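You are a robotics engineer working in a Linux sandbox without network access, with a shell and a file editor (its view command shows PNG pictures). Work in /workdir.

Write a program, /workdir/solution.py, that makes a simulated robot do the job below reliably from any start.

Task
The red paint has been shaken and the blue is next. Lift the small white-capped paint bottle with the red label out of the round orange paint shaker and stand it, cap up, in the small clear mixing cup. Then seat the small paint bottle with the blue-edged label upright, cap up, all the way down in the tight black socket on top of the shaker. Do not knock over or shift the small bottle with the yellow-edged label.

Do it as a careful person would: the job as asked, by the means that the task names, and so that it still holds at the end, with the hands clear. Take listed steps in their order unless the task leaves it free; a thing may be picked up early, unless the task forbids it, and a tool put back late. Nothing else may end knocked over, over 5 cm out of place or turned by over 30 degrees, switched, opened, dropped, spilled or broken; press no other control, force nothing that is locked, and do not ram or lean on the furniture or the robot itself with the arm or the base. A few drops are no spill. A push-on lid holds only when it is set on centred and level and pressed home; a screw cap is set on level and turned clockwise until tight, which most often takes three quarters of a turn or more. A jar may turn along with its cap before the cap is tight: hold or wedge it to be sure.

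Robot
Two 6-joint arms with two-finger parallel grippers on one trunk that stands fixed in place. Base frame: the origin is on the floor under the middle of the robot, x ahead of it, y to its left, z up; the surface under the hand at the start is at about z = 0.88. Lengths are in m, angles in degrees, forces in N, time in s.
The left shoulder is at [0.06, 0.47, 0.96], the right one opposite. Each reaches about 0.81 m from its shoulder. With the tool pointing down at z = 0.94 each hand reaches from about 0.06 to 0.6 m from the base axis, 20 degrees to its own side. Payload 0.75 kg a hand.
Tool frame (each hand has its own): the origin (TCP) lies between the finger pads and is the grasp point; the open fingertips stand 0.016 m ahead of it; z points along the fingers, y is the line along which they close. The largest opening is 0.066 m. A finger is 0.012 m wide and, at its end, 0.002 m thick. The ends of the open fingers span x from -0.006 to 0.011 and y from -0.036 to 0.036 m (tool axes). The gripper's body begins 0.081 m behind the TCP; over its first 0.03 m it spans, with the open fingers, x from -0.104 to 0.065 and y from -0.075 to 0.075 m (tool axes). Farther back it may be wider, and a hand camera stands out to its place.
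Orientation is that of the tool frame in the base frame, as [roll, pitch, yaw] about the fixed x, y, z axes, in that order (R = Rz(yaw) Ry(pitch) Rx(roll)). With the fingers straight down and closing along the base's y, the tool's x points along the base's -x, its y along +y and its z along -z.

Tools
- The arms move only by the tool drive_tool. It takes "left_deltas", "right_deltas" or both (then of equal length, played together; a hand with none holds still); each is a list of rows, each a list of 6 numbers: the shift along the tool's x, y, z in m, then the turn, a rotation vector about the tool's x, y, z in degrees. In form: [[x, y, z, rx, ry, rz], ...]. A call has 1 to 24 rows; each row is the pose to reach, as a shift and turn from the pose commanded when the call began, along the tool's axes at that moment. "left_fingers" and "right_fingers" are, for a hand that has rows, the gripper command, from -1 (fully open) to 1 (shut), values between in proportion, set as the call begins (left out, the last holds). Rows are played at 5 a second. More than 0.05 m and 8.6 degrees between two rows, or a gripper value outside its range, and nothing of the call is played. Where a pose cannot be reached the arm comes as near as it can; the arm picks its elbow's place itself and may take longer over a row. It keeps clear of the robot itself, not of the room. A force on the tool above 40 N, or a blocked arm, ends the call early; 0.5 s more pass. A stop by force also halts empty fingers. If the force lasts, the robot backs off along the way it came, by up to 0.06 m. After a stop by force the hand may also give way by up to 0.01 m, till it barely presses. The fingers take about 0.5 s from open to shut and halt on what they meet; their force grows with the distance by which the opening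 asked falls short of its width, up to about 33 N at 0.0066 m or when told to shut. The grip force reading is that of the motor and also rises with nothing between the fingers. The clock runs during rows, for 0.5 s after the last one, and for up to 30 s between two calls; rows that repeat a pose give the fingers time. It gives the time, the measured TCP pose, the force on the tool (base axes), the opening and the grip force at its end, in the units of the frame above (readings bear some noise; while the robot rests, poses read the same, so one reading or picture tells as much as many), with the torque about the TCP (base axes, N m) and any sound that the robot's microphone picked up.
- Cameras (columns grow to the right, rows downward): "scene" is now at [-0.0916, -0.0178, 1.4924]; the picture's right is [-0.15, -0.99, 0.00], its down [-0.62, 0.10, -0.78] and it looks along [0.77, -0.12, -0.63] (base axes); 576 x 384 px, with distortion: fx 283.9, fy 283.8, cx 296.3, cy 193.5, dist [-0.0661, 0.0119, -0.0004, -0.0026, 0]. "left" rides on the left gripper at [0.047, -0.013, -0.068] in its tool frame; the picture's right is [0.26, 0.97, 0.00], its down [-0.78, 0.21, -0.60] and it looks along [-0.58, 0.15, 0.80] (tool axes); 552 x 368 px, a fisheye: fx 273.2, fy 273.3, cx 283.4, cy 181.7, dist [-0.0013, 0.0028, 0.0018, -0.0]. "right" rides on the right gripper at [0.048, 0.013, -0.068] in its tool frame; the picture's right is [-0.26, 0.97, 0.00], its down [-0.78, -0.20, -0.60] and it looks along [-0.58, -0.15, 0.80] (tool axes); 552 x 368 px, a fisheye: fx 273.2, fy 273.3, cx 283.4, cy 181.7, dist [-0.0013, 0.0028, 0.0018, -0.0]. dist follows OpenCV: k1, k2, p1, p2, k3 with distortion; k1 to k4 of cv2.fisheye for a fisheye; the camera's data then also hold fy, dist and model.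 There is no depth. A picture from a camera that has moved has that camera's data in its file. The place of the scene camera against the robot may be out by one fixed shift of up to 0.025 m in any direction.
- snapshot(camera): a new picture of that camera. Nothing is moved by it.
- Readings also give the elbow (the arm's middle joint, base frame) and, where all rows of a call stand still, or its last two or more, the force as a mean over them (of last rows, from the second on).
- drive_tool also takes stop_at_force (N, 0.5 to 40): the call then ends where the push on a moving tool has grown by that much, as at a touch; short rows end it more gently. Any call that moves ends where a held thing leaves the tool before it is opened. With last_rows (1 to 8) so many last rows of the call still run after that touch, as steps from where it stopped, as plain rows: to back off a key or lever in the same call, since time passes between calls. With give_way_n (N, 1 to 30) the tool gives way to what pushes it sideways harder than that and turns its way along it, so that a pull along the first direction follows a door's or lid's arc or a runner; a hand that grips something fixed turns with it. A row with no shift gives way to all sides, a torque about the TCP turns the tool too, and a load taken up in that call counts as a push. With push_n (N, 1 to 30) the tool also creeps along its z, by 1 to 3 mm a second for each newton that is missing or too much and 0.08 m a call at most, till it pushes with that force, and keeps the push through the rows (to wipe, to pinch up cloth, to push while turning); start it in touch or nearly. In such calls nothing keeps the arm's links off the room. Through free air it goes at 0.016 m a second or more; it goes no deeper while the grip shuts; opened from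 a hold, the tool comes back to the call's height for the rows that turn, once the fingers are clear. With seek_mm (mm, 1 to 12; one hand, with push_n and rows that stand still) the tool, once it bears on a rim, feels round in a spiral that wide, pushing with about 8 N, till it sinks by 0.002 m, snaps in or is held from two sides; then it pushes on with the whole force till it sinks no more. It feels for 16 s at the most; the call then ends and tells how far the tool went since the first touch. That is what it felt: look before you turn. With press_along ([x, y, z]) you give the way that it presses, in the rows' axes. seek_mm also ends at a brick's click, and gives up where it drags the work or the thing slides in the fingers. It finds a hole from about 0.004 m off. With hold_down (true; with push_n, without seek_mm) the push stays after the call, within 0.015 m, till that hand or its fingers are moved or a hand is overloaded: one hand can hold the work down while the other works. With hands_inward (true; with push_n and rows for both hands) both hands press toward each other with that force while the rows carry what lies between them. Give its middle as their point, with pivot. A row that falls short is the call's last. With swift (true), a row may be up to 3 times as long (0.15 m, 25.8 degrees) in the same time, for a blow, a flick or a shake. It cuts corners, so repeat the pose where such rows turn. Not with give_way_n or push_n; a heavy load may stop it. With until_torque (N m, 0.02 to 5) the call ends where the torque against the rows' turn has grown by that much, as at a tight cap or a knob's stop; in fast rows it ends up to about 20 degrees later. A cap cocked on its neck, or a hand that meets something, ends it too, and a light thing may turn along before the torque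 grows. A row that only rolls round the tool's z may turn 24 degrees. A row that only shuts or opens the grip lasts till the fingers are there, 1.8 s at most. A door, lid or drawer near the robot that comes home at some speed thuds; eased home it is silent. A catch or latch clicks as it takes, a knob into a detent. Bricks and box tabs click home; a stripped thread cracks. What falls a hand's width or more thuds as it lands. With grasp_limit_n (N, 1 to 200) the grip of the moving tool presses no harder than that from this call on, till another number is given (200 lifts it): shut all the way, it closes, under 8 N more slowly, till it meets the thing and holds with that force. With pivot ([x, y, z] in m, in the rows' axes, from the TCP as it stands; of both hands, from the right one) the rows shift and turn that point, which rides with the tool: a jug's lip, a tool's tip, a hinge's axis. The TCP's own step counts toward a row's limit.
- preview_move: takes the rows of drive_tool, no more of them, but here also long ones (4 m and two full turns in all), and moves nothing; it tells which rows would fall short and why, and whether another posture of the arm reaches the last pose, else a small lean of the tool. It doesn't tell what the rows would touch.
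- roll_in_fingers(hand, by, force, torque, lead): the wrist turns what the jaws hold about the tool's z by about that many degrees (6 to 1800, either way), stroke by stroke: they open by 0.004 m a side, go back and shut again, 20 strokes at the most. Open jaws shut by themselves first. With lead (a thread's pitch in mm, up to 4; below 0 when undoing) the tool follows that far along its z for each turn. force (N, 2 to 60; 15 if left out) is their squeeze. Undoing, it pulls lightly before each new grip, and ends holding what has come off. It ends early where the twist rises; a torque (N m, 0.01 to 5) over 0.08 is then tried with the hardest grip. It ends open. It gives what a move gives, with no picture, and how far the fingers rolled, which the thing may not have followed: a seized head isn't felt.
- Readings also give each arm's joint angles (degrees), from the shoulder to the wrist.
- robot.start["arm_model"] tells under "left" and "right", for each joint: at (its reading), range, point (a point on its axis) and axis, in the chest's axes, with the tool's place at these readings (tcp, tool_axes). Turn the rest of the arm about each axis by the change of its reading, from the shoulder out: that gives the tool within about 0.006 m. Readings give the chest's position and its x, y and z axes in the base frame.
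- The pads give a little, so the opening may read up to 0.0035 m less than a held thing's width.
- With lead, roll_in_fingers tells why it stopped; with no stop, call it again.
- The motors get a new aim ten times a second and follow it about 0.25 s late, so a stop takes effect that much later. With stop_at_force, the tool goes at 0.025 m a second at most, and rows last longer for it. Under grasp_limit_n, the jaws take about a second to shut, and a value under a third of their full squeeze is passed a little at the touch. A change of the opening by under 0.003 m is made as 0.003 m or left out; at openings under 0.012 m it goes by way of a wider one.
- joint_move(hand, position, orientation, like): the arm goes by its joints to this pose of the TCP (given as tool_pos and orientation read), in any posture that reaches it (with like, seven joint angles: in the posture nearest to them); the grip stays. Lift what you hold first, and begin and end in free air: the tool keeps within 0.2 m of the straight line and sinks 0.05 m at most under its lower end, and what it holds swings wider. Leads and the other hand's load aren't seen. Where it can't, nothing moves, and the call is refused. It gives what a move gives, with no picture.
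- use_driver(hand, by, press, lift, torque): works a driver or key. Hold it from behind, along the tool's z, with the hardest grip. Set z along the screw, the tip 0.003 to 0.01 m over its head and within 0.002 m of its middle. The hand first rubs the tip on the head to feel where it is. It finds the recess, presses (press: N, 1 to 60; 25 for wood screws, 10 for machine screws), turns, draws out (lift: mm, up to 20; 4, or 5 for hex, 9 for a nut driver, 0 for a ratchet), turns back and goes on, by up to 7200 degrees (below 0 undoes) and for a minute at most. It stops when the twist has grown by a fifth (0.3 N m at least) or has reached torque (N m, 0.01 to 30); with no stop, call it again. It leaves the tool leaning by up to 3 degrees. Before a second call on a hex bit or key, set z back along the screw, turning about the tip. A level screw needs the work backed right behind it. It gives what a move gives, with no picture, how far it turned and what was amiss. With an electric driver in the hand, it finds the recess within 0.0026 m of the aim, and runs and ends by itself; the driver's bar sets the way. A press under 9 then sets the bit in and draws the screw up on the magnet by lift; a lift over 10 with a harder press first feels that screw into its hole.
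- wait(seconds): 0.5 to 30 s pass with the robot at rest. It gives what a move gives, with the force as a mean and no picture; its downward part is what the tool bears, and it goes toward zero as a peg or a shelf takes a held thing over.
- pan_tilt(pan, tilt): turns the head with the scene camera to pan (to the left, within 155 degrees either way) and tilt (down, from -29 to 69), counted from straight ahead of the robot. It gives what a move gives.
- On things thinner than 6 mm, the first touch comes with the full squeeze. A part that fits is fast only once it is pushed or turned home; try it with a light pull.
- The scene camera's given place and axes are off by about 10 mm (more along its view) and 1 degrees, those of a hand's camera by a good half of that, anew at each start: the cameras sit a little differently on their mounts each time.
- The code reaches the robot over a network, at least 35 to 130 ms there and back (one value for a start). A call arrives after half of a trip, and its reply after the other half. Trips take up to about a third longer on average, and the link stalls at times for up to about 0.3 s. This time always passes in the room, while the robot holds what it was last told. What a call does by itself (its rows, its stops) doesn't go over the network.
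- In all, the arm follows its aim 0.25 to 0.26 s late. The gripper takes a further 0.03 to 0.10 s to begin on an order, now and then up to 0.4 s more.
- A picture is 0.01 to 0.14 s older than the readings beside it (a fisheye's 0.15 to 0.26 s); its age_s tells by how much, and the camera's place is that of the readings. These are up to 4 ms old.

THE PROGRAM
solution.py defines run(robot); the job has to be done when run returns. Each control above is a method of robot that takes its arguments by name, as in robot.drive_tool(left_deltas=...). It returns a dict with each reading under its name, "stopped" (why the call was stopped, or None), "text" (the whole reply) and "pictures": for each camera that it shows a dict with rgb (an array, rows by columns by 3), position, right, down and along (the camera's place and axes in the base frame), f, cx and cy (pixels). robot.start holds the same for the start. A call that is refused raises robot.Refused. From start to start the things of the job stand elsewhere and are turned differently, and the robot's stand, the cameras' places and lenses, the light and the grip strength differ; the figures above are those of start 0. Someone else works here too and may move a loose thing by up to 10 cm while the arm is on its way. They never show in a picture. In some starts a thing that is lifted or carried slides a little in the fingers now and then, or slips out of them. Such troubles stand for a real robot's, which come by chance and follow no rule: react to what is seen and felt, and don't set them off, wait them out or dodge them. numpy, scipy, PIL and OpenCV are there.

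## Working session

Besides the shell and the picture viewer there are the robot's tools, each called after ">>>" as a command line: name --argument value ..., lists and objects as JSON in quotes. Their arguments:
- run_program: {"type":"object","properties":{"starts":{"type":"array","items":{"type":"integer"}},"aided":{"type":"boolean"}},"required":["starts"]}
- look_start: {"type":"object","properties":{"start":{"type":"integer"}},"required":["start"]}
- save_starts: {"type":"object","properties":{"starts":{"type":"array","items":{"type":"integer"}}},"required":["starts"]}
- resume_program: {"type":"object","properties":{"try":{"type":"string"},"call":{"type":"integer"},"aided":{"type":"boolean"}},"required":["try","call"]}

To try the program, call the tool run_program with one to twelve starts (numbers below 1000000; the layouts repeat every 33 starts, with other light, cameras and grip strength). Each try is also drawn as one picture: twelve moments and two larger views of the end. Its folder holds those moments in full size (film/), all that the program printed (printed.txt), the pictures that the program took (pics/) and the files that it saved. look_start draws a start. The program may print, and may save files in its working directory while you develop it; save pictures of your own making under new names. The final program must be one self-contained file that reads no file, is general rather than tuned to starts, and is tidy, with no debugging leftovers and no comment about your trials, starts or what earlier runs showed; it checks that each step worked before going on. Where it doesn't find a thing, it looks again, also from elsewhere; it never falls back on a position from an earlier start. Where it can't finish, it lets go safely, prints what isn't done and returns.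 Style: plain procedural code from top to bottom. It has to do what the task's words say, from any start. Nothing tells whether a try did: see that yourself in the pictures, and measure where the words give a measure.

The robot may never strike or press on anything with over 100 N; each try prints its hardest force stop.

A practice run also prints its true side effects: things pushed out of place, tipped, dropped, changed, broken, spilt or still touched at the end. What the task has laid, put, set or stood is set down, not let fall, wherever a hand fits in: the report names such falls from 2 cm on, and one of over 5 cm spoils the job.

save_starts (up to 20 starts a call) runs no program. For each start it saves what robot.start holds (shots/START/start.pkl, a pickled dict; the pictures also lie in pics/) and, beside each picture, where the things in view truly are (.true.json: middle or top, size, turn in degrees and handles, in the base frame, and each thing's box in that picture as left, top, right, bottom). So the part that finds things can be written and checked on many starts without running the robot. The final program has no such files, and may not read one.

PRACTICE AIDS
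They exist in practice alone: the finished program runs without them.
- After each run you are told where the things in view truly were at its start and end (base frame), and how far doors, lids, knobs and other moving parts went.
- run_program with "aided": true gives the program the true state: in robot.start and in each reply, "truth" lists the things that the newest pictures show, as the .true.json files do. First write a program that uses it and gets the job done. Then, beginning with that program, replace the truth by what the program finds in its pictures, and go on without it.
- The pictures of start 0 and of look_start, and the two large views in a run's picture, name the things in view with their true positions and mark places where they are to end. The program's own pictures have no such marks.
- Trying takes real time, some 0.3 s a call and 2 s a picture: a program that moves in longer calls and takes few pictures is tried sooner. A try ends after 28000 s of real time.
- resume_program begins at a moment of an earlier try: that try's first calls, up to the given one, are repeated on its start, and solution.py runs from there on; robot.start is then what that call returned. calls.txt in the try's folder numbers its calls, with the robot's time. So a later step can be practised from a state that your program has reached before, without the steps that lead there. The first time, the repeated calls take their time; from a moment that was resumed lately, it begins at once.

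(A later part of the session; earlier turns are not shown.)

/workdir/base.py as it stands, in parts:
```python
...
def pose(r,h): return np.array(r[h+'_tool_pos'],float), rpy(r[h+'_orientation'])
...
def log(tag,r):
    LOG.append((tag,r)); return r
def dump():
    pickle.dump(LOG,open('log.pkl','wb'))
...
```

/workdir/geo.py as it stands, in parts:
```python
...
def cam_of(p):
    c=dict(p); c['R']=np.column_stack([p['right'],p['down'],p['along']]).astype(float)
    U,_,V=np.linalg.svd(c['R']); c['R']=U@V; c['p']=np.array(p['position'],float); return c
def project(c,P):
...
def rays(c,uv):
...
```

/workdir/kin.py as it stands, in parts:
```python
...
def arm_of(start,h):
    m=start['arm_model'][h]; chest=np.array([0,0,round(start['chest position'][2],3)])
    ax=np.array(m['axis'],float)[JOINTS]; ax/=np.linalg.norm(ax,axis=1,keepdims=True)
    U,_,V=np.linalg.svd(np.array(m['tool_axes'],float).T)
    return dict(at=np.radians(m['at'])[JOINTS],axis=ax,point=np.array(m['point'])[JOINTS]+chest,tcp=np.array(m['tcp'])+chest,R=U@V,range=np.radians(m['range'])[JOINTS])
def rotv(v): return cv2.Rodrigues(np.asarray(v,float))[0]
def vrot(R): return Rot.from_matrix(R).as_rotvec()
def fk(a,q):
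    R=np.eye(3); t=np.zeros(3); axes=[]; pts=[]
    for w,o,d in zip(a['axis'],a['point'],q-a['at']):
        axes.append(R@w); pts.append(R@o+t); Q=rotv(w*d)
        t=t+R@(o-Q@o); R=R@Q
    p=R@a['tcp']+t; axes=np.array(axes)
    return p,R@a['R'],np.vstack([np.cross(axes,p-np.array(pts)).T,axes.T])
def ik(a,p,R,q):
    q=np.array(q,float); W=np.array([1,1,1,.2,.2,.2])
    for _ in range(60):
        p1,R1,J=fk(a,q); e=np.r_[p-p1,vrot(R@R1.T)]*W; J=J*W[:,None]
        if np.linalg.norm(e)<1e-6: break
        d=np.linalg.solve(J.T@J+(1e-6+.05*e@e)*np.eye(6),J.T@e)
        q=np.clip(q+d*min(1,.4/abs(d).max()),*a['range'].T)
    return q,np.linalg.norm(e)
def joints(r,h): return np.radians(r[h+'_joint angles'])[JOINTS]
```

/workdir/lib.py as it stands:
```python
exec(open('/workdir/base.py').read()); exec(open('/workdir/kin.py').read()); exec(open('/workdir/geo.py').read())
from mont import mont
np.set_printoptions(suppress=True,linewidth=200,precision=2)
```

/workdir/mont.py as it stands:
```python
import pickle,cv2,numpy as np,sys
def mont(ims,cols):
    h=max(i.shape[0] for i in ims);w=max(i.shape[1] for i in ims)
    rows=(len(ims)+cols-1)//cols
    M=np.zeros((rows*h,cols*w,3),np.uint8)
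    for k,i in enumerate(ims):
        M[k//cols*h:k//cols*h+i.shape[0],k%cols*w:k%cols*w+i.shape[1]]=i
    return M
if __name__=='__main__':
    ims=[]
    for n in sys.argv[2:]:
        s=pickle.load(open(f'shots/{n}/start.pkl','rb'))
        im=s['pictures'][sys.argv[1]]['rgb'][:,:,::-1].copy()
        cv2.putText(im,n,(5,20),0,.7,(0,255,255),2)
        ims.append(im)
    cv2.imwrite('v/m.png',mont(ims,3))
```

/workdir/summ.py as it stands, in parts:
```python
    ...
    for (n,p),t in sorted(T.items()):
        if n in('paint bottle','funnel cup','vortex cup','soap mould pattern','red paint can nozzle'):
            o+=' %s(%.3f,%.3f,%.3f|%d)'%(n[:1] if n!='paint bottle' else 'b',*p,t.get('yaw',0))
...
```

```bash
cd /workdir; cat > fit.py <<'E'
from scipy.optimize import least_squares
from scipy.ndimage import map_coordinates
def shapes(v):
    g=lambda k,d: v.get(k,d)/1000
    return dict(
     bottle=dict(prof=[(0,g('br',12.6)),(g('bz1',46),g('br',12.6)),(g('bz2',53),g('br2',8.5)),(.078,g('br3',8.2))],rims=[(0,g('br',12.6)),(g('blz',32),g('br',12.6)),(.078,g('br3',8.2))]),
     shaker=dict(prof=[(0,g('sr0',57)),(g('sz0',5),g('sr0',57)),(g('sz1',50),g('sr1',46)),(g('sz2',59),g('sr2',40)),(.062,g('sr3',30)),(.0621,g('kr0',14)),(g('kz0',68),g('kr0',14)),(g('kz',82),g('kr',17.5))],rims=[(0,g('sr0',57)),(g('kz',82),g('kr',17.5))],sides=[1,6]),
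     cup=dict(prof=[(0,g('cr0',19)),(g('cz',50),g('cr1',25.5))],rims=[(g('cz',50),g('cr1',25.5)),(0,g('cr0',19))]),
     can=dict(prof=[(0,.033),(.14,.033),(.175,.015)],rims=[(0,.033)],sides=[0]))
def params_of(sh,eye,ds):
    D=np.hypot(*eye[:2]); ph=np.arctan2(eye[1],eye[0]); out=[]
    P=sh['prof']
    for i in sh.get('sides',range(len(P)-1)):
        (z0,r0),(z1,r1)=P[i],P[i+1]; c=(r0+(r1-r0)/(z1-z0)*(eye[2]-z0))/D
        if abs(c)<.98:
            n=max(1,int((z1-z0)/ds))
            for sg in(-1,1): out+=[(0,i,(k+.5)/n,ph+sg*np.arccos(c)) for k in range(n)]
    for i,(z,r) in enumerate(sh['rims']):
        n=max(12,int(2*np.pi*r/ds)); out+=[(1,i,0,2*np.pi*k/n) for k in range(n)]
    return np.array(out)
def pts_of(sh,pr):
    P=np.array(sh['prof']); Rm=np.array(sh['rims']); i=pr[:,1].astype(int); side=pr[:,0]==0
    a=P[np.where(side,i,0)]; b=P[np.where(side,i+1,1)]
    zr=np.where(side[:,None],a+(b-a)*pr[:,2:3],Rm[np.where(side,0,i)]); c,s=np.cos(pr[:,3]),np.sin(pr[:,3])
    X=np.column_stack([zr[:,1]*c,zr[:,1]*s,zr[:,0]]); d=b-a
    T=np.where(side[:,None],np.column_stack([d[:,1]*c,d[:,1]*s,d[:,0]]),np.column_stack([-s,c,0*s]))
    return X,T/np.linalg.norm(T,axis=1,keepdims=True)
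def hidden(X,eye,objs,S):
    d=eye-X; d/=np.linalg.norm(d,axis=1,keepdims=True); t=np.geomspace(.002,.25,60)
    Y=X[:,None]+d[:,None]*t[:,None]; H=np.zeros(len(X),bool)
    for n,o in objs:
        P=np.array(S[n]['prof']); Z=Y-o
        H|=(np.hypot(Z[...,0],Z[...,1])<np.interp(Z[...,2],P[:,0],P[:,1],left=0,right=0)-.0003).any(1)
    return H
def lab(c):
    if 'lab' not in c:
        L=cv2.cvtColor(c['rgb'].astype(np.float32)/255,cv2.COLOR_RGB2Lab); L[...,1:]*=1.3
        c['lab']=cv2.GaussianBlur(L,(0,0),.7)
    return c['lab']
def samp(im,uv):
    s=uv.shape; u=uv.reshape(-1,s[-2],2).astype(np.float32)
    return cv2.remap(im,u[...,0],u[...,1],cv2.INTER_CUBIC,borderMode=cv2.BORDER_REPLICATE).reshape(s[:-1]+im.shape[2:])
def edges(c,uv,tg,reach):
    n=np.column_stack([-tg[:,1],tg[:,0]]); o=np.arange(-reach-1.5,reach+1.51,.5); im=lab(c)
    pr=sum(samp(im,uv[:,None]+n[:,None]*o[:,None]+k*tg[:,None]) for k in(-1.5,0,1.5))/3
    g=np.linalg.norm(pr[:,2:]-pr[:,:-2],axis=2); o=o[1:-1]
    pk=(g[:,1:-1]>=g[:,:-2])&(g[:,1:-1]>g[:,2:])
    sc=np.where(pk,np.minimum(g[:,1:-1],8+.2*g[:,1:-1])*np.exp(-.5*(o[1:-1]/(.7*reach))**2),0); k=sc.argmax(1)+1; I=np.arange(len(uv))
    a,b,d=g[I,k-1],g[I,k],g[I,k+1]; off=o[k]+.25*(a-d)/np.minimum(a-2*b+d,-1e-6)
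    ok=(sc.max(1)>1.5)
    return n,uv+n*np.where(ok,off,0)[:,None],np.where(ok,np.minimum(b/6,1),0)
def moved(c,x):
    d=dict(c); d['R']=rotv(x[:3])@c['R']; d['p']=c['p']+x[3:]; return d
def contour(c,objs,S,mask):
    out=[]
    for k,(n,o) in enumerate(objs):
        e=c['p']-o; pr=params_of(S[n],e,np.linalg.norm(e)*3/c['f']); X,T=pts_of(S[n],pr); X=X+o
        uv=project(c,X); tg=project(c,X+T*1e-4)-uv; tg/=np.linalg.norm(tg,axis=1,keepdims=True)
        H,W=c['rgb'].shape[:2]; ok=(uv>4).all(1)&(uv<[W-5,H-5]).all(1)&~hidden(X,c['p'],objs,S)
        ok[ok]&=~mask[uv[ok,1].astype(int),uv[ok,0].astype(int)]
        if ok.any(): out.append((k,pr[ok],X[ok],uv[ok],tg[ok]))
    return out
def dark_mask(c):
    L=lab(c)[...,0]; m=((L<38)&(np.hypot(lab(c)[...,1],lab(c)[...,2])<16)).astype(np.uint8); m=cv2.morphologyEx(m,cv2.MORPH_OPEN,np.ones((3,3)))
    n,lb=cv2.connectedComponents(m); keep=np.unique(lb[-1]); m=np.isin(lb,keep[keep>0]).astype(np.uint8)
    return cv2.dilate(m,np.ones((9,9)))>0
def truth_objs(T):
    o=[]; seen=set()
    for t in T:
        n={'paint bottle':'bottle','paint shaker':'shaker','mixing cup':'cup','red paint can':'can','primer can':'can'}.get(t['name'])
        if n and t['tilt']==0: o.append((n,np.array([*t['centre'][:2],t['foot_top_z'][0]])))
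    return o
def coarse(c,objs,S,mask):
    C=contour(c,objs,S,mask); uv=np.vstack([x[3] for x in C]); tg=np.vstack([x[4] for x in C]); X=np.vstack([x[2] for x in C])
    im=cv2.GaussianBlur(lab(c),(0,0),1.2); gx=cv2.Sobel(im,cv2.CV_32F,1,0)/8; gy=cv2.Sobel(im,cv2.CV_32F,0,1)/8
    rng=np.random.default_rng(0); mu=np.zeros(6); sd=np.array([.04]*3+[.006]*3); cov=np.diag(sd**2)
    def score(x):
        u=project(moved(c,x),X)[None]; g=np.linalg.norm(samp(gx,u)[0]*-tg[:,1:]+samp(gy,u)[0]*tg[:,:1],axis=1); return np.minimum(g,4).mean()
    for it in range(10):
        xs=rng.multivariate_normal(mu,cov,1500 if it<2 else 300); s=np.array([score(x) for x in xs]); e=xs[np.argsort(-s)[:20]]
        mu=e[:5].mean(0); cov=.3*cov+.7*np.cov(e.T)
    return mu
def show(c,objs,S,mask,s=1):
    im=cv2.resize(c['rgb'][:,:,::-1],None,fx=s,fy=s,interpolation=cv2.INTER_CUBIC)
    for k,pr,X,uv,tg in contour(c,objs,S,mask):
        for u in uv: cv2.circle(im,tuple((((u+.5)*s-.5)*16).astype(int).tolist()),12,(0,255,0),-1,cv2.LINE_AA,4)
    return im
E
cat > cal1.py <<'E'
exec(open('lib.py').read()); exec(open('fit.py').read())
V=[]
for run in('003_start0','004_start0','004_start3'):
    L=pickle.load(open(f'runs/{run}/log.pkl','rb')); last=L[0][1]; A=arm_of(last,'right')
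    objs={}
    for t,r in L:
        for n,o in truth_objs(r.get('truth',[])): objs[(n,tuple(o))]=(n,o)
    objs=list(objs.values())
    for t,r in L:
        if t=='go': last=r
        if t in('snap','start') and 'right' in r['pictures']:
            c=cam_of(r['pictures']['right']); lab(c); V.append(dict(run=run,c=c,objs=objs,mask=dark_mask(c),r=last,A=A))
S=shapes({})
for v in V: v['x']=coarse(v['c'],v['objs'],S,v['mask'])
pickle.dump(V,open('V.pkl','wb'))
for v in V: print(v['run'],np.degrees(v['x'][:3]),v['x'][3:]*1000)
E
time python3 cal1.py
```

```text
003_start0 [-1.15  0.75  1.01] [-5.86  5.96  1.88]
003_start0 [-1.67 -0.29  1.33] [-6.5  -1.19 -1.09]
003_start0 [-2.77  0.83  1.35] [-2.11  2.08 -1.38]
003_start0 [-2.79 -1.11  2.46] [ -2.09   1.75 -10.38]
003_start0 [-2.71 -0.94  2.26] [-2.06  0.79 -9.33]
003_start0 [-0.97 -2.11  1.81] [ -3.75  -0.47 -12.25]
003_start0 [-0.6  -1.24  1.11] [10.06  2.48  4.18]
003_start0 [-1.29 -1.57  1.26] [7.54 4.77 5.82]
004_start0 [-1.15  0.75  1.01] [-5.86  5.96  1.88]
004_start0 [-1.2  -0.99  1.28] [-11.1   -2.32  -3.03]
004_start0 [-1.35 -1.62  1.13] [-13.57  -3.55  -4.31]
004_start0 [-1.97 -1.18  1.24] [-8.7  -1.71 -5.65]
004_start0 [-1.84 -1.49  1.31] [-7.93 -3.62 -7.38]
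004_start0 [-1.63 -1.16  1.45] [-8.7  -4.51 -6.96]
004_start0 [-2.02 -1.    0.94] [-13.14   5.45  -4.21]
004_start0 [-2.25 -0.38  1.27] [-4.73 -6.   -2.33]
004_start0 [-2.98  1.12  0.98] [-8.06  7.14 -0.45]
004_start0 [-2.42 -0.97  0.88] [-6.81 -2.99 -4.29]
004_start0 [-3.57  0.93  1.79] [-1.98  3.08 -2.18]
004_start0 [-3.46  0.61  1.63] [-1.64  2.97 -2.53]
004_start0 [-3.48  0.62  1.63] [-1.75  2.84 -2.21]
004_start0 [-3.43  0.8   1.71] [-0.85  2.89 -2.45]
004_start0 [-3.44  0.7   1.65] [-1.23  3.   -2.62]
004_start3 [ 3.35  1.83 -2.7 ] [5.38 2.95 2.91]
004_start3 [ 3.43  0.16 -2.9 ] [-0.37  7.69  0.18]
004_start3 [ 3.97  0.37 -3.48] [1.33 8.53 2.82]
004_start3 [ 5.01  0.85 -3.79] [2.24 7.74 6.27]
004_start3 [ 4.72  1.66 -3.64] [1.75 7.44 7.24]
004_start3 [ 5.01  1.52 -3.85] [1.78 5.94 7.01]
004_start3 [ 4.53  1.05 -3.33] [1.24 6.34 0.87]
004_start3 [ 4.06  1.72 -4.3 ] [-0.55  9.55  4.66]
004_start3 [ 4.27  2.51 -1.34] [12.35  3.96  3.13]
004_start3 [ 3.24  2.09 -3.26] [ 7.55 13.9   6.37]
004_start3 [ 3.3   3.42 -3.8 ] [ 5.5   9.85 16.24]
004_start3 [ 3.51  3.8  -4.01] [ 6.71 10.42 14.48]
004_start3 [ 3.61  3.74 -4.24] [ 5.31  9.89 14.65]
004_start3 [ 3.43  3.92 -3.98] [ 7.45 10.81 14.52]
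004_start3 [ 3.37  4.4  -4.47] [ 6.75 11.17 16.19]
real	1m47.346s
user	1m43.045s
sys	0m3.969s
```

```bash
cd /workdir; cat > cal2.py <<'E'
exec(open('lib.py').read()); exec(open('fit.py').read())
from scipy.sparse import lil_matrix
V=pickle.load(open('V.pkl','rb'))
val=dict(br=12.6,bz1=46,bz2=53,br2=8.5,br3=8.2,blz=32,sr0=57,sz0=5,sr1=46,kr0=14,kz=82,kr=17.5,cr0=19,cr1=25.5); K=list(val); v0=np.array([val[k] for k in K])
for reach in(5,4,3,2.5,2,2):
    S=shapes(val); M=[]
    for v in V:
        c=moved(v['c'],v['x']); M.append([(k,pr)+edges(c,uv,tg,reach) for k,pr,X,uv,tg in contour(c,v['objs'],S,v['mask'])])
    def res_v(v,m,S,x):
        c=moved(v['c'],x); return np.concatenate([w*(n*(project(c,pts_of(S[v['objs'][k][0]],pr)[0]+v['objs'][k][1])-u)).sum(1) for k,pr,n,u,w in m])
    x=np.r_[[val[k] for k in K],np.concatenate([v['x'] for v in V])]; nk=len(K)
    for it in range(5):
        Hs=np.zeros((len(x),len(x))); g=np.zeros(len(x)); S=shapes(dict(zip(K,x))); Sp=[shapes(dict(zip(K,x[:nk]+.01*np.eye(nk)[j]))) for j in range(nk)]; rr=[]
        for i,(v,m) in enumerate(zip(V,M)):
            xi=x[nk+6*i:nk+6*i+6]; r=res_v(v,m,S,xi); rr.append(r)
            J=np.column_stack([(res_v(v,m,s,xi)-r)/.01 for s in Sp]+[(res_v(v,m,S,xi+1e-5*e)-r)/1e-5 for e in np.eye(6)])
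            w=1/(1+(r/(reach*.25))**2); I=np.r_[np.arange(nk),nk+6*i+np.arange(6)]
            Hs[np.ix_(I,I)]+=J.T@(J*w[:,None]); g[I]+=J.T@(w*r)
        Hs[:nk,:nk]+=np.eye(nk)*.1; g[:nk]+=.1*(x[:nk]-v0); x-=np.linalg.solve(Hs,g)
    val=dict(zip(K,x))
    for i,v in enumerate(V): v['x']=x[nk+6*i:nk+6*i+6]
print({k:round(float(x),2) for k,x in val.items()},np.median(abs(np.concatenate(rr))))
for v in V: print(v['run'],np.degrees(v['x'][:3]),v['x'][3:]*1000)
pickle.dump(V,open('V2.pkl','wb')); S=shapes(val)
cv2.imwrite('v/m.png',mont([show(moved(V[i]['c'],V[i]['x']),V[i]['objs'],S,V[i]['mask'],3)[:640,450:1350] for i in(5,11,13,30)],2))
E
time python3 cal2.py
```

```text
{'br': 13.2, 'bz1': 45.85, 'bz2': 52.4, 'br2': 8.88, 'br3': 8.56, 'blz': 31.55, 'sr0': 56.64, 'sz0': 4.08, 'sr1': 45.52, 'kr0': 18.02, 'kz': 79.54, 'kr': 18.48, 'cr0': 20.06, 'cr1': 26.21} 0.2138083303574737
003_start0 [-1.93  0.95  0.92] [-5.21 10.08  3.8 ]
003_start0 [-1.62 -0.79  0.98] [-10.24  -0.55  -3.02]
003_start0 [-1.98 -0.84  0.94] [-9.46 -0.72 -5.25]
003_start0 [-1.93 -1.14  1.12] [-10.02  -0.65  -7.75]
003_start0 [-1.9  -1.15  0.87] [-9.92 -1.15 -7.75]
003_start0 [-1.86 -1.28  0.8 ] [-8.54 -0.12 -8.95]
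003_start0 [-1.01 -1.56  1.02] [8.11 4.4  6.87]
003_start0 [-1.14 -1.68  1.71] [7.28 4.73 5.57]
004_start0 [-1.93  0.95  0.92] [-5.21 10.08  3.8 ]
004_start0 [-1.34 -0.78  1.22] [-10.55  -1.95  -2.59]
004_start0 [-1.62 -0.89  1.33] [-10.38  -2.56  -3.36]
004_start0 [-1.96 -1.01  1.18] [-8.97 -2.27 -5.8 ]
004_start0 [-1.71 -1.43  1.06] [-8.91 -3.68 -8.02]
004_start0 [-1.62 -1.47  1.24] [-9.72 -4.15 -7.84]
004_start0 [-1.24 -1.08  1.67] [-11.64   1.39  -6.49]
004_start0 [-1.57 -1.47  1.13] [-7.41 -7.21 -5.36]
004_start0 [-2.75  0.42  1.25] [-8.    6.34 -3.86]
004_start0 [-1.99 -1.3   0.77] [-7.97 -4.79 -6.35]
004_start0 [-1.95 -0.9   1.06] [-9.85 -0.63 -7.78]
004_start0 [-2.   -1.09  0.95] [-9.14 -0.49 -7.31]
004_start0 [-2.   -1.1   0.95] [-9.15 -0.58 -7.28]
004_start0 [-1.99 -1.12  0.92] [-9.31 -0.5  -7.32]
004_start0 [-1.94 -1.13  0.94] [-9.36 -0.58 -7.55]
004_start3 [ 3.62  1.3  -2.61] [3.46 1.65 0.41]
004_start3 [ 3.91  0.4  -2.8 ] [ 1.22  5.44 -0.96]
004_start3 [ 4.37  0.65 -3.47] [2.65 7.47 1.73]
004_start3 [ 5.05  1.21 -3.82] [2.92 6.86 6.31]
004_start3 [ 4.95  1.92 -3.84] [1.7  7.12 6.97]
004_start3 [ 4.95  1.9  -4.  ] [2.46 6.37 7.01]
004_start3 [ 4.54  1.88 -3.24] [2.48 5.78 3.01]
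004_start3 [ 4.24  1.23 -4.09] [-0.77  9.4   2.1 ]
004_start3 [ 5.06  1.34 -2.42] [3.65 4.16 3.58]
004_start3 [ 4.52  1.11 -3.84] [0.97 7.52 5.16]
004_start3 [ 5.29  1.39 -3.24] [2.98 5.68 7.14]
004_start3 [ 5.22  1.47 -3.4 ] [3.36 6.08 7.33]
004_start3 [ 5.2   1.43 -3.46] [2.95 6.04 7.55]
004_start3 [ 5.19  1.46 -3.45] [3.01 6.11 7.49]
004_start3 [ 5.19  1.49 -3.47] [3.05 6.1  7.55]
real	0m37.859s
user	0m34.759s
sys	0m3.189s
```

View /workdir/v/m.png

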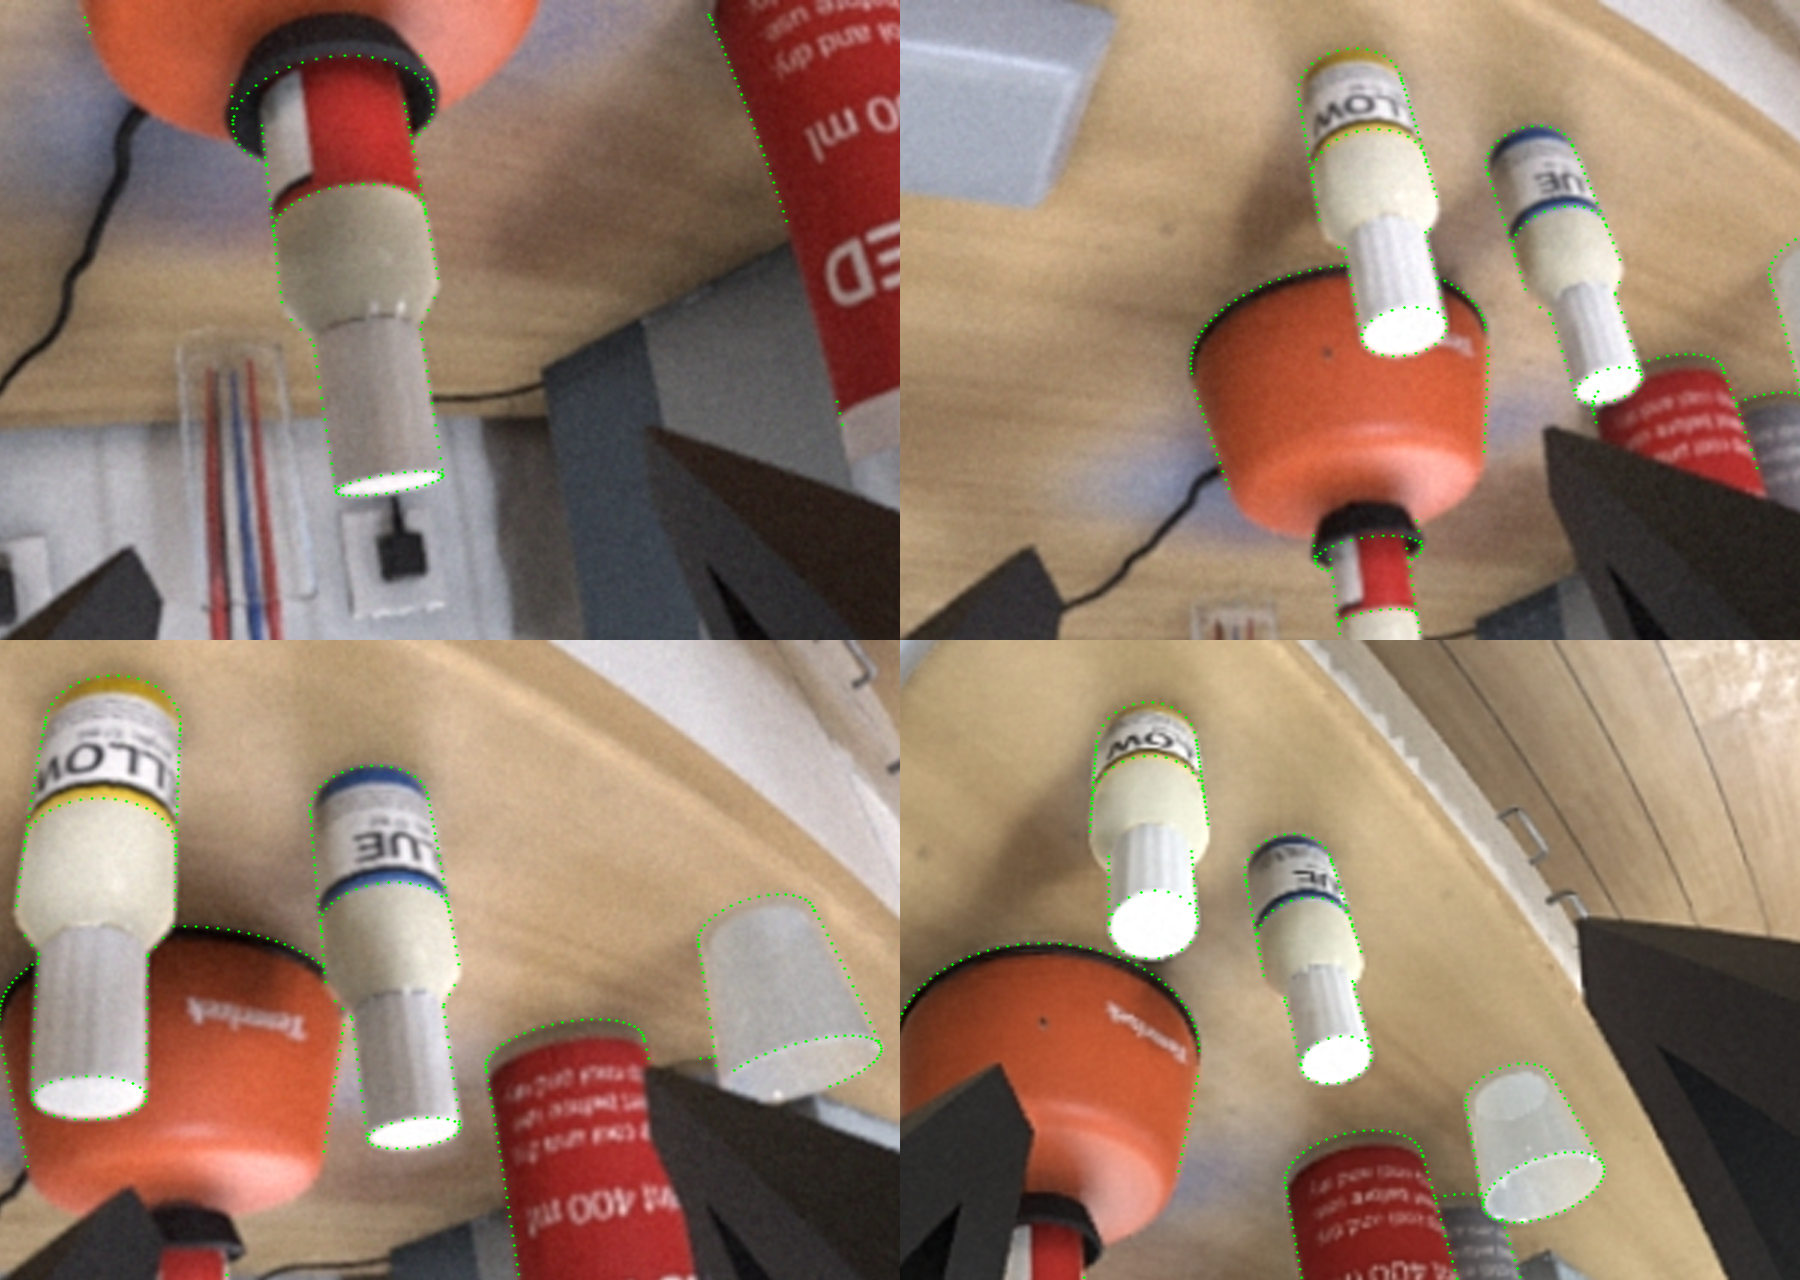

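```bash
cd /workdir; cat > cal3.py <<'E'
exec(open('lib.py').read()); exec(open('fit.py').read())
V=pickle.load(open('V2.pkl','rb'))
val={'br': 13.2, 'bz1': 45.85, 'bz2': 52.4, 'br2': 8.88, 'br3': 8.56, 'blz': 31.55, 'sr0': 56.64, 'sz0': 4.08, 'sr1': 45.52, 'kr0': 18.02, 'kz': 79.54, 'kr': 18.48, 'cr0': 20.06, 'cr1': 26.21}
S=shapes(val)
def torque(A,q):
    R=np.eye(3); t=np.zeros(3); axes=[]; pts=[]
    for w,o,d in zip(A['axis'],A['point'],q-A['at']):
        axes.append(R@w); pts.append(R@o+t); Q=rotv(w*d); t=t+R@(o-Q@o); R=R@Q
    tcp=R@A['tcp']+t
    ms=[(1,.8,(pts[1]+pts[2])/2),(2,.35,(pts[2]+pts[3])/2),(3,.4,(pts[3]+pts[4])/2),(4,.15,pts[5]),(5,.6,(pts[4]+tcp)/2)]
    return np.array([sum(axes[j]@np.cross(c-pts[j],[0,0,-9.8*m]) for k,m,c in ms if k>=j) for j in range(6)])
for st in('start0','start3'):
    W=[v for v in V if v['run'].endswith(st)]
    for v in W:
        c=moved(v['c'],v['x']); m=[(X,)+edges(c,uv,tg,2) for k,pr,X,uv,tg in contour(c,v['objs'],S,v['mask'])]
        v['m']=[np.concatenate(z) for z in zip(*m)]
        p,R=pose(v['r'],'right'); v['q']=ik(v['A'],p,R,joints(v['r'],'right'))[0]; v['J']=fk(v['A'],v['q'])[2]; v['tau']=torque(v['A'],v['q']); v['pR']=p,R
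    def cam(v,x):
        dq=x[:6]+x[12:18]*v['tau']+x[18:24]*np.tanh(v['tau']/.1); p,R=v['pR']; p0,R0,_=fk(v['A'],v['q']); p1,R1,_=fk(v['A'],v['q']+dq); D=R1@R0.T
        c=dict(v['c']); c['R']=D@rotv(R@x[6:9])@c['R']; c['p']=p+p1-p0+D@(c['p']-p+R@x[9:12]); return c
    def res(v,c):
        X,n,u,w=v['m']; return w*(n*(project(c,X)-u)).sum(1)
    for name,sd in [('mount only',np.r_[[1e-6]*6,[.1]*3,[.02]*3,[1e-6]*12]),('offsets',np.r_[[.03]*6,[.01]*3,[.005]*3,[1e-6]*12]),('+sag',np.r_[[.03]*6,[.01]*3,[.005]*3,[.01]*6,[1e-6]*6]),('+play',np.r_[[.03]*6,[.01]*3,[.005]*3,[.01]*6,[.01]*6])]:
        o=least_squares(lambda y:np.r_[np.concatenate([res(v,cam(v,y*sd)) for v in W])/2,y],np.zeros(24),loss='soft_l1',f_scale=.5,max_nfev=25); x=o.x*sd
        print(st,name,'med px',np.array([np.median(abs(res(v,cam(v,x)))) for v in W]).round(1))
        print('   ',np.degrees(x[:9]),x[9:12]*1e3,np.degrees(x[12:]))
    print(np.array([v['tau'] for v in W[:4]]))
    print('pos err',np.array([np.linalg.norm(cam(v,x)['p']-moved(v['c'],v['x'])['p'])*1e3 for v in W]).round(1))
    print('rot err',np.array([np.degrees(np.linalg.norm(vrot(cam(v,x)['R']@moved(v['c'],v['x'])['R'].T))) for v in W]).round(1))
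E
time python3 cal3.py; python3 - <<'E'
exec(open('/workdir/lib.py').read())
V=pickle.load(open('/workdir/V2.pkl','rb'))
ims=[cv2.resize(V[i]['c']['rgb'][120:300,140:440,::-1],None,fx=2,fy=2,interpolation=cv2.INTER_CUBIC) for i in (18,19,20,22)]
cv2.imwrite('/workdir/v/m.png',mont(ims,2))
E
```

```text
start0 mount only med px [ 2.3  1.6  0.5  2.   0.7  1.5 14.7  2.3  2.3  1.6  1.4  0.8  0.8  0.9  2.   2.1  2.   2.   1.8  0.9  0.8  0.8  0.9]
    [ 0.    0.   -0.   -0.   -0.    0.    1.34 -0.07 -1.58] [12.31  5.98  0.83] [ 0.  0. -0.  0. -0. -0. -0.  0. -0.  0. -0.  0.]
start0 offsets med px [ 0.4  0.3  0.3  1.7  0.3  0.6 12.9  0.5  0.4  0.4  0.2  0.4  0.6  0.4  0.3  0.3  0.4  0.3  1.2  0.2  0.3  0.3  0.3]
    [ 0.31 -0.09  0.51 -0.83 -0.92  2.39  0.68  0.64 -3.59] [11.15  2.12 -0.78] [ 0. -0. -0. -0. -0.  0. -0.  0. -0. -0. -0. -0.]
start0 +sag med px [ 0.5  0.3  0.4  1.8  0.3  0.8 12.4  0.5  0.5  0.4  0.3  0.5  0.6  0.3  0.4  0.2  0.5  0.5  1.2  0.3  0.3  0.3  0.3]
    [ 0.29  0.8   0.55 -0.85 -0.81  2.38  0.6   0.53 -3.59] [11.47  2.04 -4.76] [-0.   -0.06 -0.04 -1.24 -1.31  0.   -0.   -0.   -0.   -0.    0.   -0.  ]
start0 +play med px [ 0.5  0.3  0.4  1.9  0.3  0.7 12.4  0.5  0.5  0.4  0.3  0.5  0.6  0.3  0.4  0.3  0.5  0.5  1.2  0.3  0.3  0.3  0.3]
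    [ 0.29  0.82  0.48 -0.85 -0.82  2.38  0.61  0.51 -3.59] [11.55  2.03 -5.01] [-0.   -0.06 -0.04 -0.82 -1.45 -0.    0.    0.07  0.05 -0.09  0.07 -0.  ]
[[ 0.    3.92  3.42 -0.   -0.01  0.  ]
 [ 0.    5.06  3.51  0.    0.12 -0.  ]
 [ 0.    4.51  3.89  0.    0.36 -0.  ]
 [ 0.    4.73  4.   -0.    0.48 -0.  ]]
pos err [ 6.2  1.8  1.6  1.5  0.9  1.4 22.   2.7  6.2  2.4  1.1  1.2  0.4  0.3  1.9  1.4  4.3  1.5  1.1  1.3  1.3  1.3  1.1]
rot err [1.  0.3 0.3 0.3 0.3 0.2 0.9 0.7 1.  0.5 0.3 0.2 0.2 0.2 0.6 0.4 1.4 0.5 0.4 0.3 0.3 0.3 0.3]
start3 mount only med px [16.3  9.3  7.   0.7  1.5  2.8 10.3  1.9 10.9  3.4  0.6  0.9  0.8  0.8  0.8]
    [-0.   -0.   -0.    0.   -0.   -0.   -1.86 -2.39  4.82] [-9.36  1.3  -1.55] [ 0. -0. -0.  0. -0. -0.  0. -0. -0.  0. -0.  0.]
start3 offsets med px [0.4 0.6 0.5 0.4 0.7 0.6 0.6 0.7 0.4 0.9 0.4 0.4 0.4 0.4 0.4]
    [-0.78 -0.77  0.09  3.06 -1.59  2.5  -0.   -0.09  0.3 ] [-2.67 -0.01  4.25] [ 0.  0. -0.  0. -0.  0. -0.  0.  0.  0. -0.  0.]
start3 +sag med px [0.2 0.3 0.4 0.2 0.5 0.5 0.5 0.6 0.6 0.7 0.4 0.4 0.4 0.4 0.4]
    [-0.79 -2.21  3.35  3.01 -2.17  2.65 -0.04 -0.11  0.13] [-3.87  0.24  5.62] [-0.    0.18 -0.71  0.49  1.08  0.    0.   -0.    0.   -0.   -0.    0.  ]
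start3 +play med px [0.2 0.3 0.4 0.2 0.5 0.5 0.6 0.3 0.8 0.6 0.4 0.4 0.4 0.4 0.4]
    [-0.81 -2.25  3.08  2.96 -2.2   2.7  -0.06  0.03  0.11] [-3.52  0.32  6.21] [ 0.    0.18 -0.66  4.21  1.23  0.    0.   -0.09  0.1  -0.75 -0.11  0.  ]
[[ 0.    5.83  3.31  0.   -0.01 -0.  ]
 [ 0.    6.51  3.37 -0.    0.07  0.  ]
 [ 0.    6.05  3.7  -0.    0.17  0.  ]
 [ 0.    4.76  3.83 -0.    0.41  0.  ]]
pos err [0.7 0.8 1.  0.8 1.  1.3 1.5 1.  1.7 0.6 1.5 1.  1.4 1.3 1.3]
rot err [0.1 0.2 0.1 0.1 0.  0.2 0.1 0.1 0.2 0.4 0.2 0.2 0.3 0.2 0.3]
real	1m22.672s
user	1m33.854s
sys	0m0.496s
```

View /workdir/v/m.png

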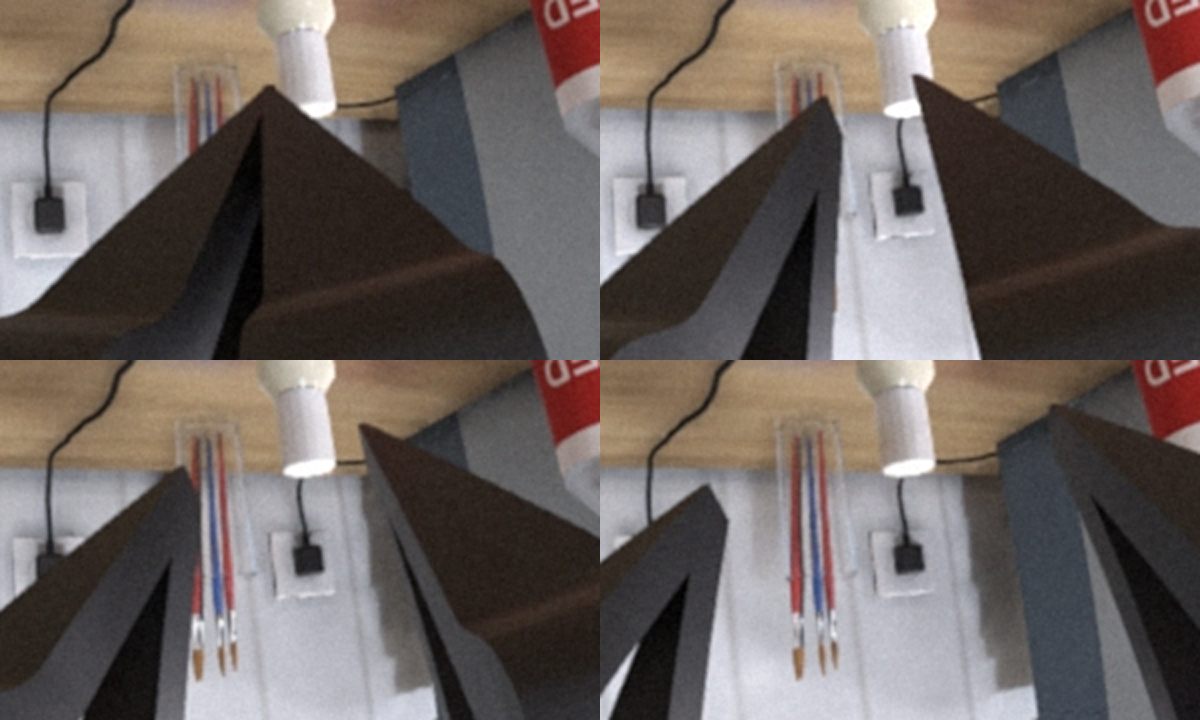

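```bash
cd /workdir; cat > cal4.py <<'E'
exec(open('lib.py').read()); exec(open('fit.py').read())
import glob
def toolcam(pic,r,h):
    c=cam_of(pic); p,R=pose(r,h); c['p']=R.T@(c['p']-p); c['R']=R.T@c['R']; lab(c); return c
V=pickle.load(open('V2.pkl','rb'))
views=[]
for i in list(range(19,23))+list(range(34,38)):
    v=V[i]; views.append(dict(c=toolcam(v['c'],v['r'],'right'),g=v['r']['right_finger_gap'],key=(v['run'][9:],'right'),h='right'))
for d in glob.glob('shots/*'):
    s=pickle.load(open(d+'/start.pkl','rb'))
    for h in('left','right'): views.append(dict(c=toolcam(s['pictures'][h],s,h),g=.066,key=(d[6:],h),h=h))
print(np.mean([v['c']['p'] for v in views if v['h']=='right'],0)*1e3,np.std([v['c']['p'] for v in views if v['h']=='right'],0)*1e3)
# initial vertices: back-project start 0 pixels onto the planes of the pads
c=dict(views[3]['c']); c=moved(c,np.r_[0,0,0,.011,.002,-.002])
def bp(uv,y):
    d=rays(c,uv); return c['p']+d*(y-c['p'][1])/d[1]
for uv,y in[((194,182.5),-.033),((203.5,200),-.033),((194,290),-.033),((365,142.5),.033),((367,165),.033),((400,255),.033)]: print(bp(uv,y)*1e3)
pickle.dump(views,open('FV.pkl','wb'))
ims=[cv2.resize(v['c']['rgb'][60:300,110:450,::-1],None,fx=1,fy=1) for v in views[8:24]]
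cv2.imwrite('v/m.png',mont(ims,4))
E
python3 cal4.py
```

```text
[ 47.69  12.87 -67.39] [0.61 0.67 0.19]
[  9.35 -33.    10.8 ]
[  0.45 -33.    10.71]
[ -8.69 -33.   -24.99]
[ 4.72 33.   19.58]
[-6.31 33.   20.34]
[-10.03  33.   -22.77]
```

View /workdir/v/m.png

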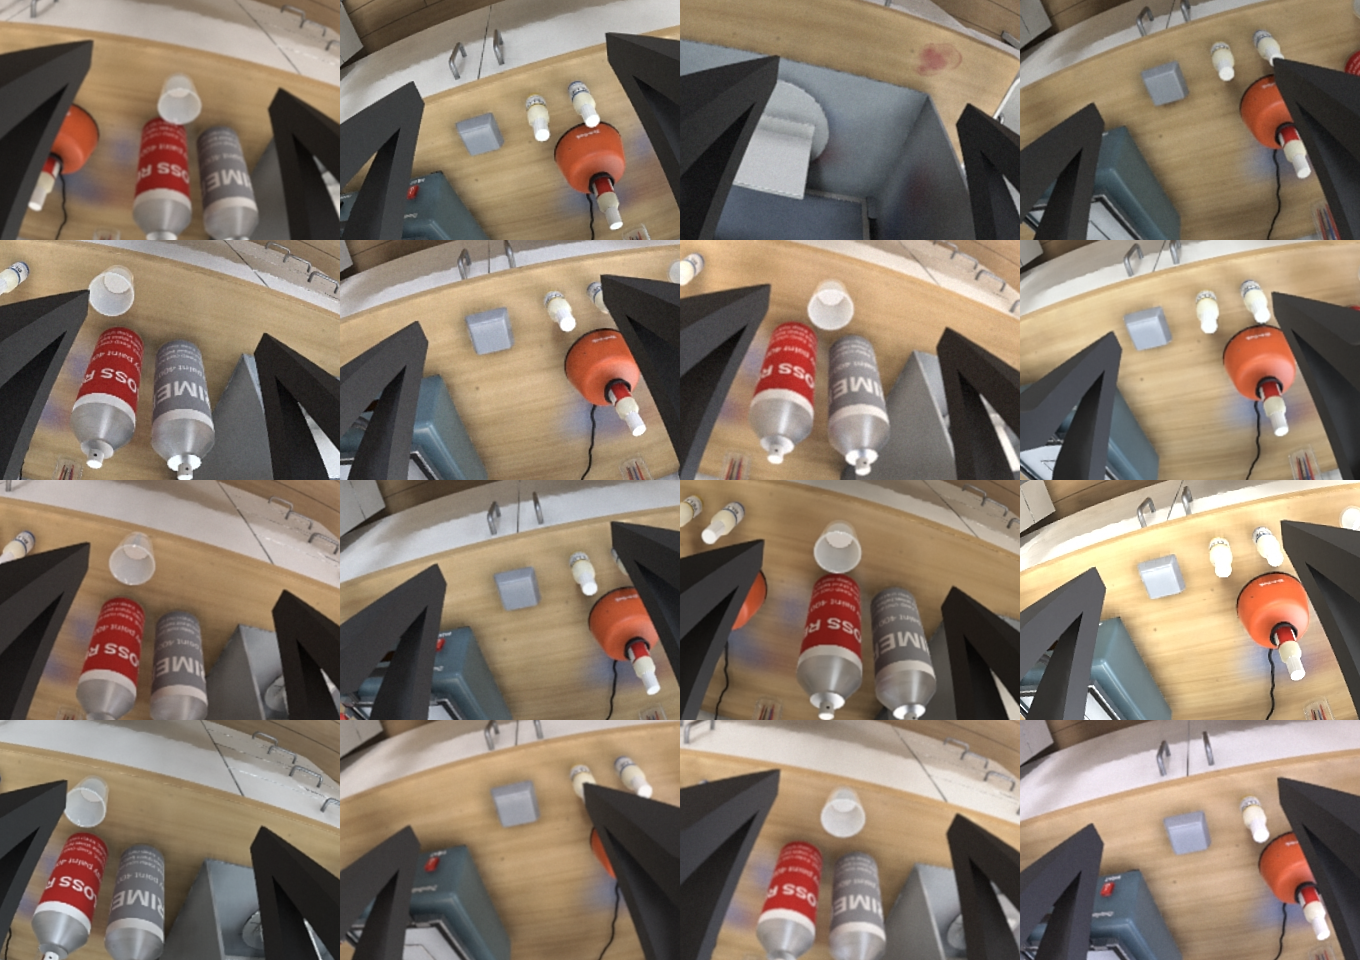

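```bash
cd /workdir; cat > cal5.py <<'E'
exec(open('lib.py').read()); exec(open('fit.py').read())
views=pickle.load(open('FV.pkl','rb'))
F0=np.array([[6,2,16],[14,22,-20],[5,0,16],[-5,0,16],[-10,0,-24]],float)
def fpts(F,g,cy):
    X=[];T=[];sg=[]
    for s in(-1,1):
        for a,b,n,t0,t1,o in((0,1,14,.05,1,-1),(2,3,6,.15,.85,1),(3,4,14,.05,1,1)):
            if a and g/2-s*cy<.008: continue
            P=(F[a]+(F[b]-F[a])*np.linspace(t0,t1,n)[:,None])/1000; P[:,1]=s*(P[:,1]+g/2); X.append(P)
            T.append(np.tile((F[b]-F[a])*[1,s,1]*s*o,(n,1)))
    T=np.vstack(T); return np.vstack(X),T/np.linalg.norm(T,axis=1,keepdims=True)
def normals(c,X,T):
    uv=project(c,X); tg=project(c,X+1e-4*T)-uv; tg/=np.linalg.norm(tg,axis=1,keepdims=True); return uv,tg,np.column_stack([-tg[:,1],tg[:,0]])
M={}
for v in views:
    if v['g']<.06: continue
    c=v['c']; X,T=fpts(F0,v['g'],c['p'][1]); uv,tg,n=normals(c,X,T); L=np.log(cv2.GaussianBlur(lab(c)[...,0],(0,0),1.5).clip(1)+10)
    g=np.arange(-18,18.1,1.5)/1000; G=np.stack(np.meshgrid(g,g,g),-1).reshape(-1,3); U=project(c,X[None]-G[:,None])
    sc=np.clip(samp(L,U+4*n)-samp(L,U-4*n),-.5,.5).mean(1); M[v['key']]=np.r_[0,0,0,G[sc.argmax()]]; v['sc']=sc.max()
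print(np.round([v.get('sc',0) for v in views],2))
keys=list(M); F=F0.copy()
for reach in(8,6,4,3,2,2):
    ms=[]
    for v in views:
        c=moved(v['c'],M[v['key']]); X,T=fpts(F,v['g'],v['c']['p'][1]); uv,tg,n=normals(c,X,T); ms.append(edges(c,uv,tg,reach))
    def res(v,m,F,x): return m[2]*(m[0]*(project(moved(v['c'],x),fpts(F,v['g'],v['c']['p'][1])[0])-m[1])).sum(1)
    for it in range(4):
        N=15+6*len(keys); H=np.zeros((N,N)); g=np.zeros(N); rr=[]
        for v,m in zip(views,ms):
            x=M[v['key']]; r=res(v,m,F,x); rr.append(np.median(abs(r)))
            J=np.column_stack([(res(v,m,F+.01*e.reshape(5,3),x)-r)/.01 for e in np.eye(15)]+[(res(v,m,F,x+1e-5*e)-r)/1e-5 for e in np.eye(6)])
            w=1/(1+(r/(reach*.25))**2); I=np.r_[np.arange(15),15+6*keys.index(v['key'])+np.arange(6)]
            H[np.ix_(I,I)]+=J.T@(J*w[:,None]); g[I]+=J.T@(w*r)
        pw=np.r_[[.2,.2,10,.05,.05,10,.2,10,.2,.2,10,.2,.05,1,10],np.tile([1/.01**2]*3+[1/.006**2]*3,len(keys))]; x=np.r_[(F-F0).ravel(),np.concatenate([M[k] for k in keys])]
        d=-np.linalg.solve(H+np.diag(pw),g+pw*x); F+=d[:15].reshape(5,3)
        for i,k in enumerate(keys): M[k]=M[k]+d[15+6*i:21+6*i]
print(F); print(np.round(rr,1))
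for h in('left','right'):
    A=np.array([M[k] for k in keys if k[1]==h]); print(h,np.degrees(A[:,:3].mean(0)),np.degrees(A[:,:3].std(0)),A[:,3:].mean(0)*1e3,A[:,3:].std(0)*1e3)
for k in[('0','right'),('3','right')]: print(k,np.degrees(M[k][:3]),M[k][3:]*1e3)
E
time python3 cal5.py
```

```text
[0.   0.   0.   0.4  0.   0.   0.   0.42 0.43 0.46 0.45 0.42 0.47 0.45 0.47 0.44 0.46 0.46 0.41 0.43 0.49 0.35 0.47 0.39 0.48 0.45 0.47 0.33 0.48 0.38 0.46 0.34 0.45 0.43 0.49 0.4  0.46 0.31 0.4
 0.43 0.46 0.43 0.47 0.35 0.47 0.4  0.42 0.31 0.46 0.38 0.43 0.31 0.46 0.42 0.48 0.4  0.46 0.44 0.45 0.39 0.44 0.34 0.45 0.36 0.49 0.4  0.48 0.42 0.44 0.44]
[[  7.43   2.2   16.01]
 [ 14.71  17.86 -20.01]
 [  5.    -0.02  15.88]
 [ -2.22  -0.05  15.87]
 [-16.65   3.95 -23.95]]
[0.2 0.2 0.2 0.5 0.1 0.3 0.5 0.2 0.1 1.8 0.1 0.1 0.1 0.1 0.1 0.1 0.1 0.1 0.1 0.1 0.1 0.1 0.1 0.1 0.1 0.1 0.1 0.1 0.1 0.1 0.1 0.1 0.1 0.1 0.1 0.1 0.1 0.1 0.1 0.1 0.1 0.1 0.1 0.1 0.1 0.1 0.1 0.2 0.1
 0.1 0.1 0.1 0.1 0.1 0.1 0.1 0.  0.1 0.1 0.1 0.1 0.1 0.1 0.1 0.1 0.1 0.1 0.1 0.1 0.1]
left [ 0.02  0.   -0.09] [0.22 0.22 0.27] [-0.76 -1.16  0.68] [4.51 3.01 5.64]
right [ 0.02 -0.02 -0.06] [0.19 0.34 0.26] [ 0.13  0.42 -1.21] [5.21 3.04 4.78]
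('0', 'right') [0.16 0.62 0.35] [ 9.22  3.92 -0.1 ]
('3', 'right') [ 0.22 -0.1   0.33] [-8.67 -1.21  2.82]
real	0m37.431s
user	0m37.591s
sys	0m2.224s
```

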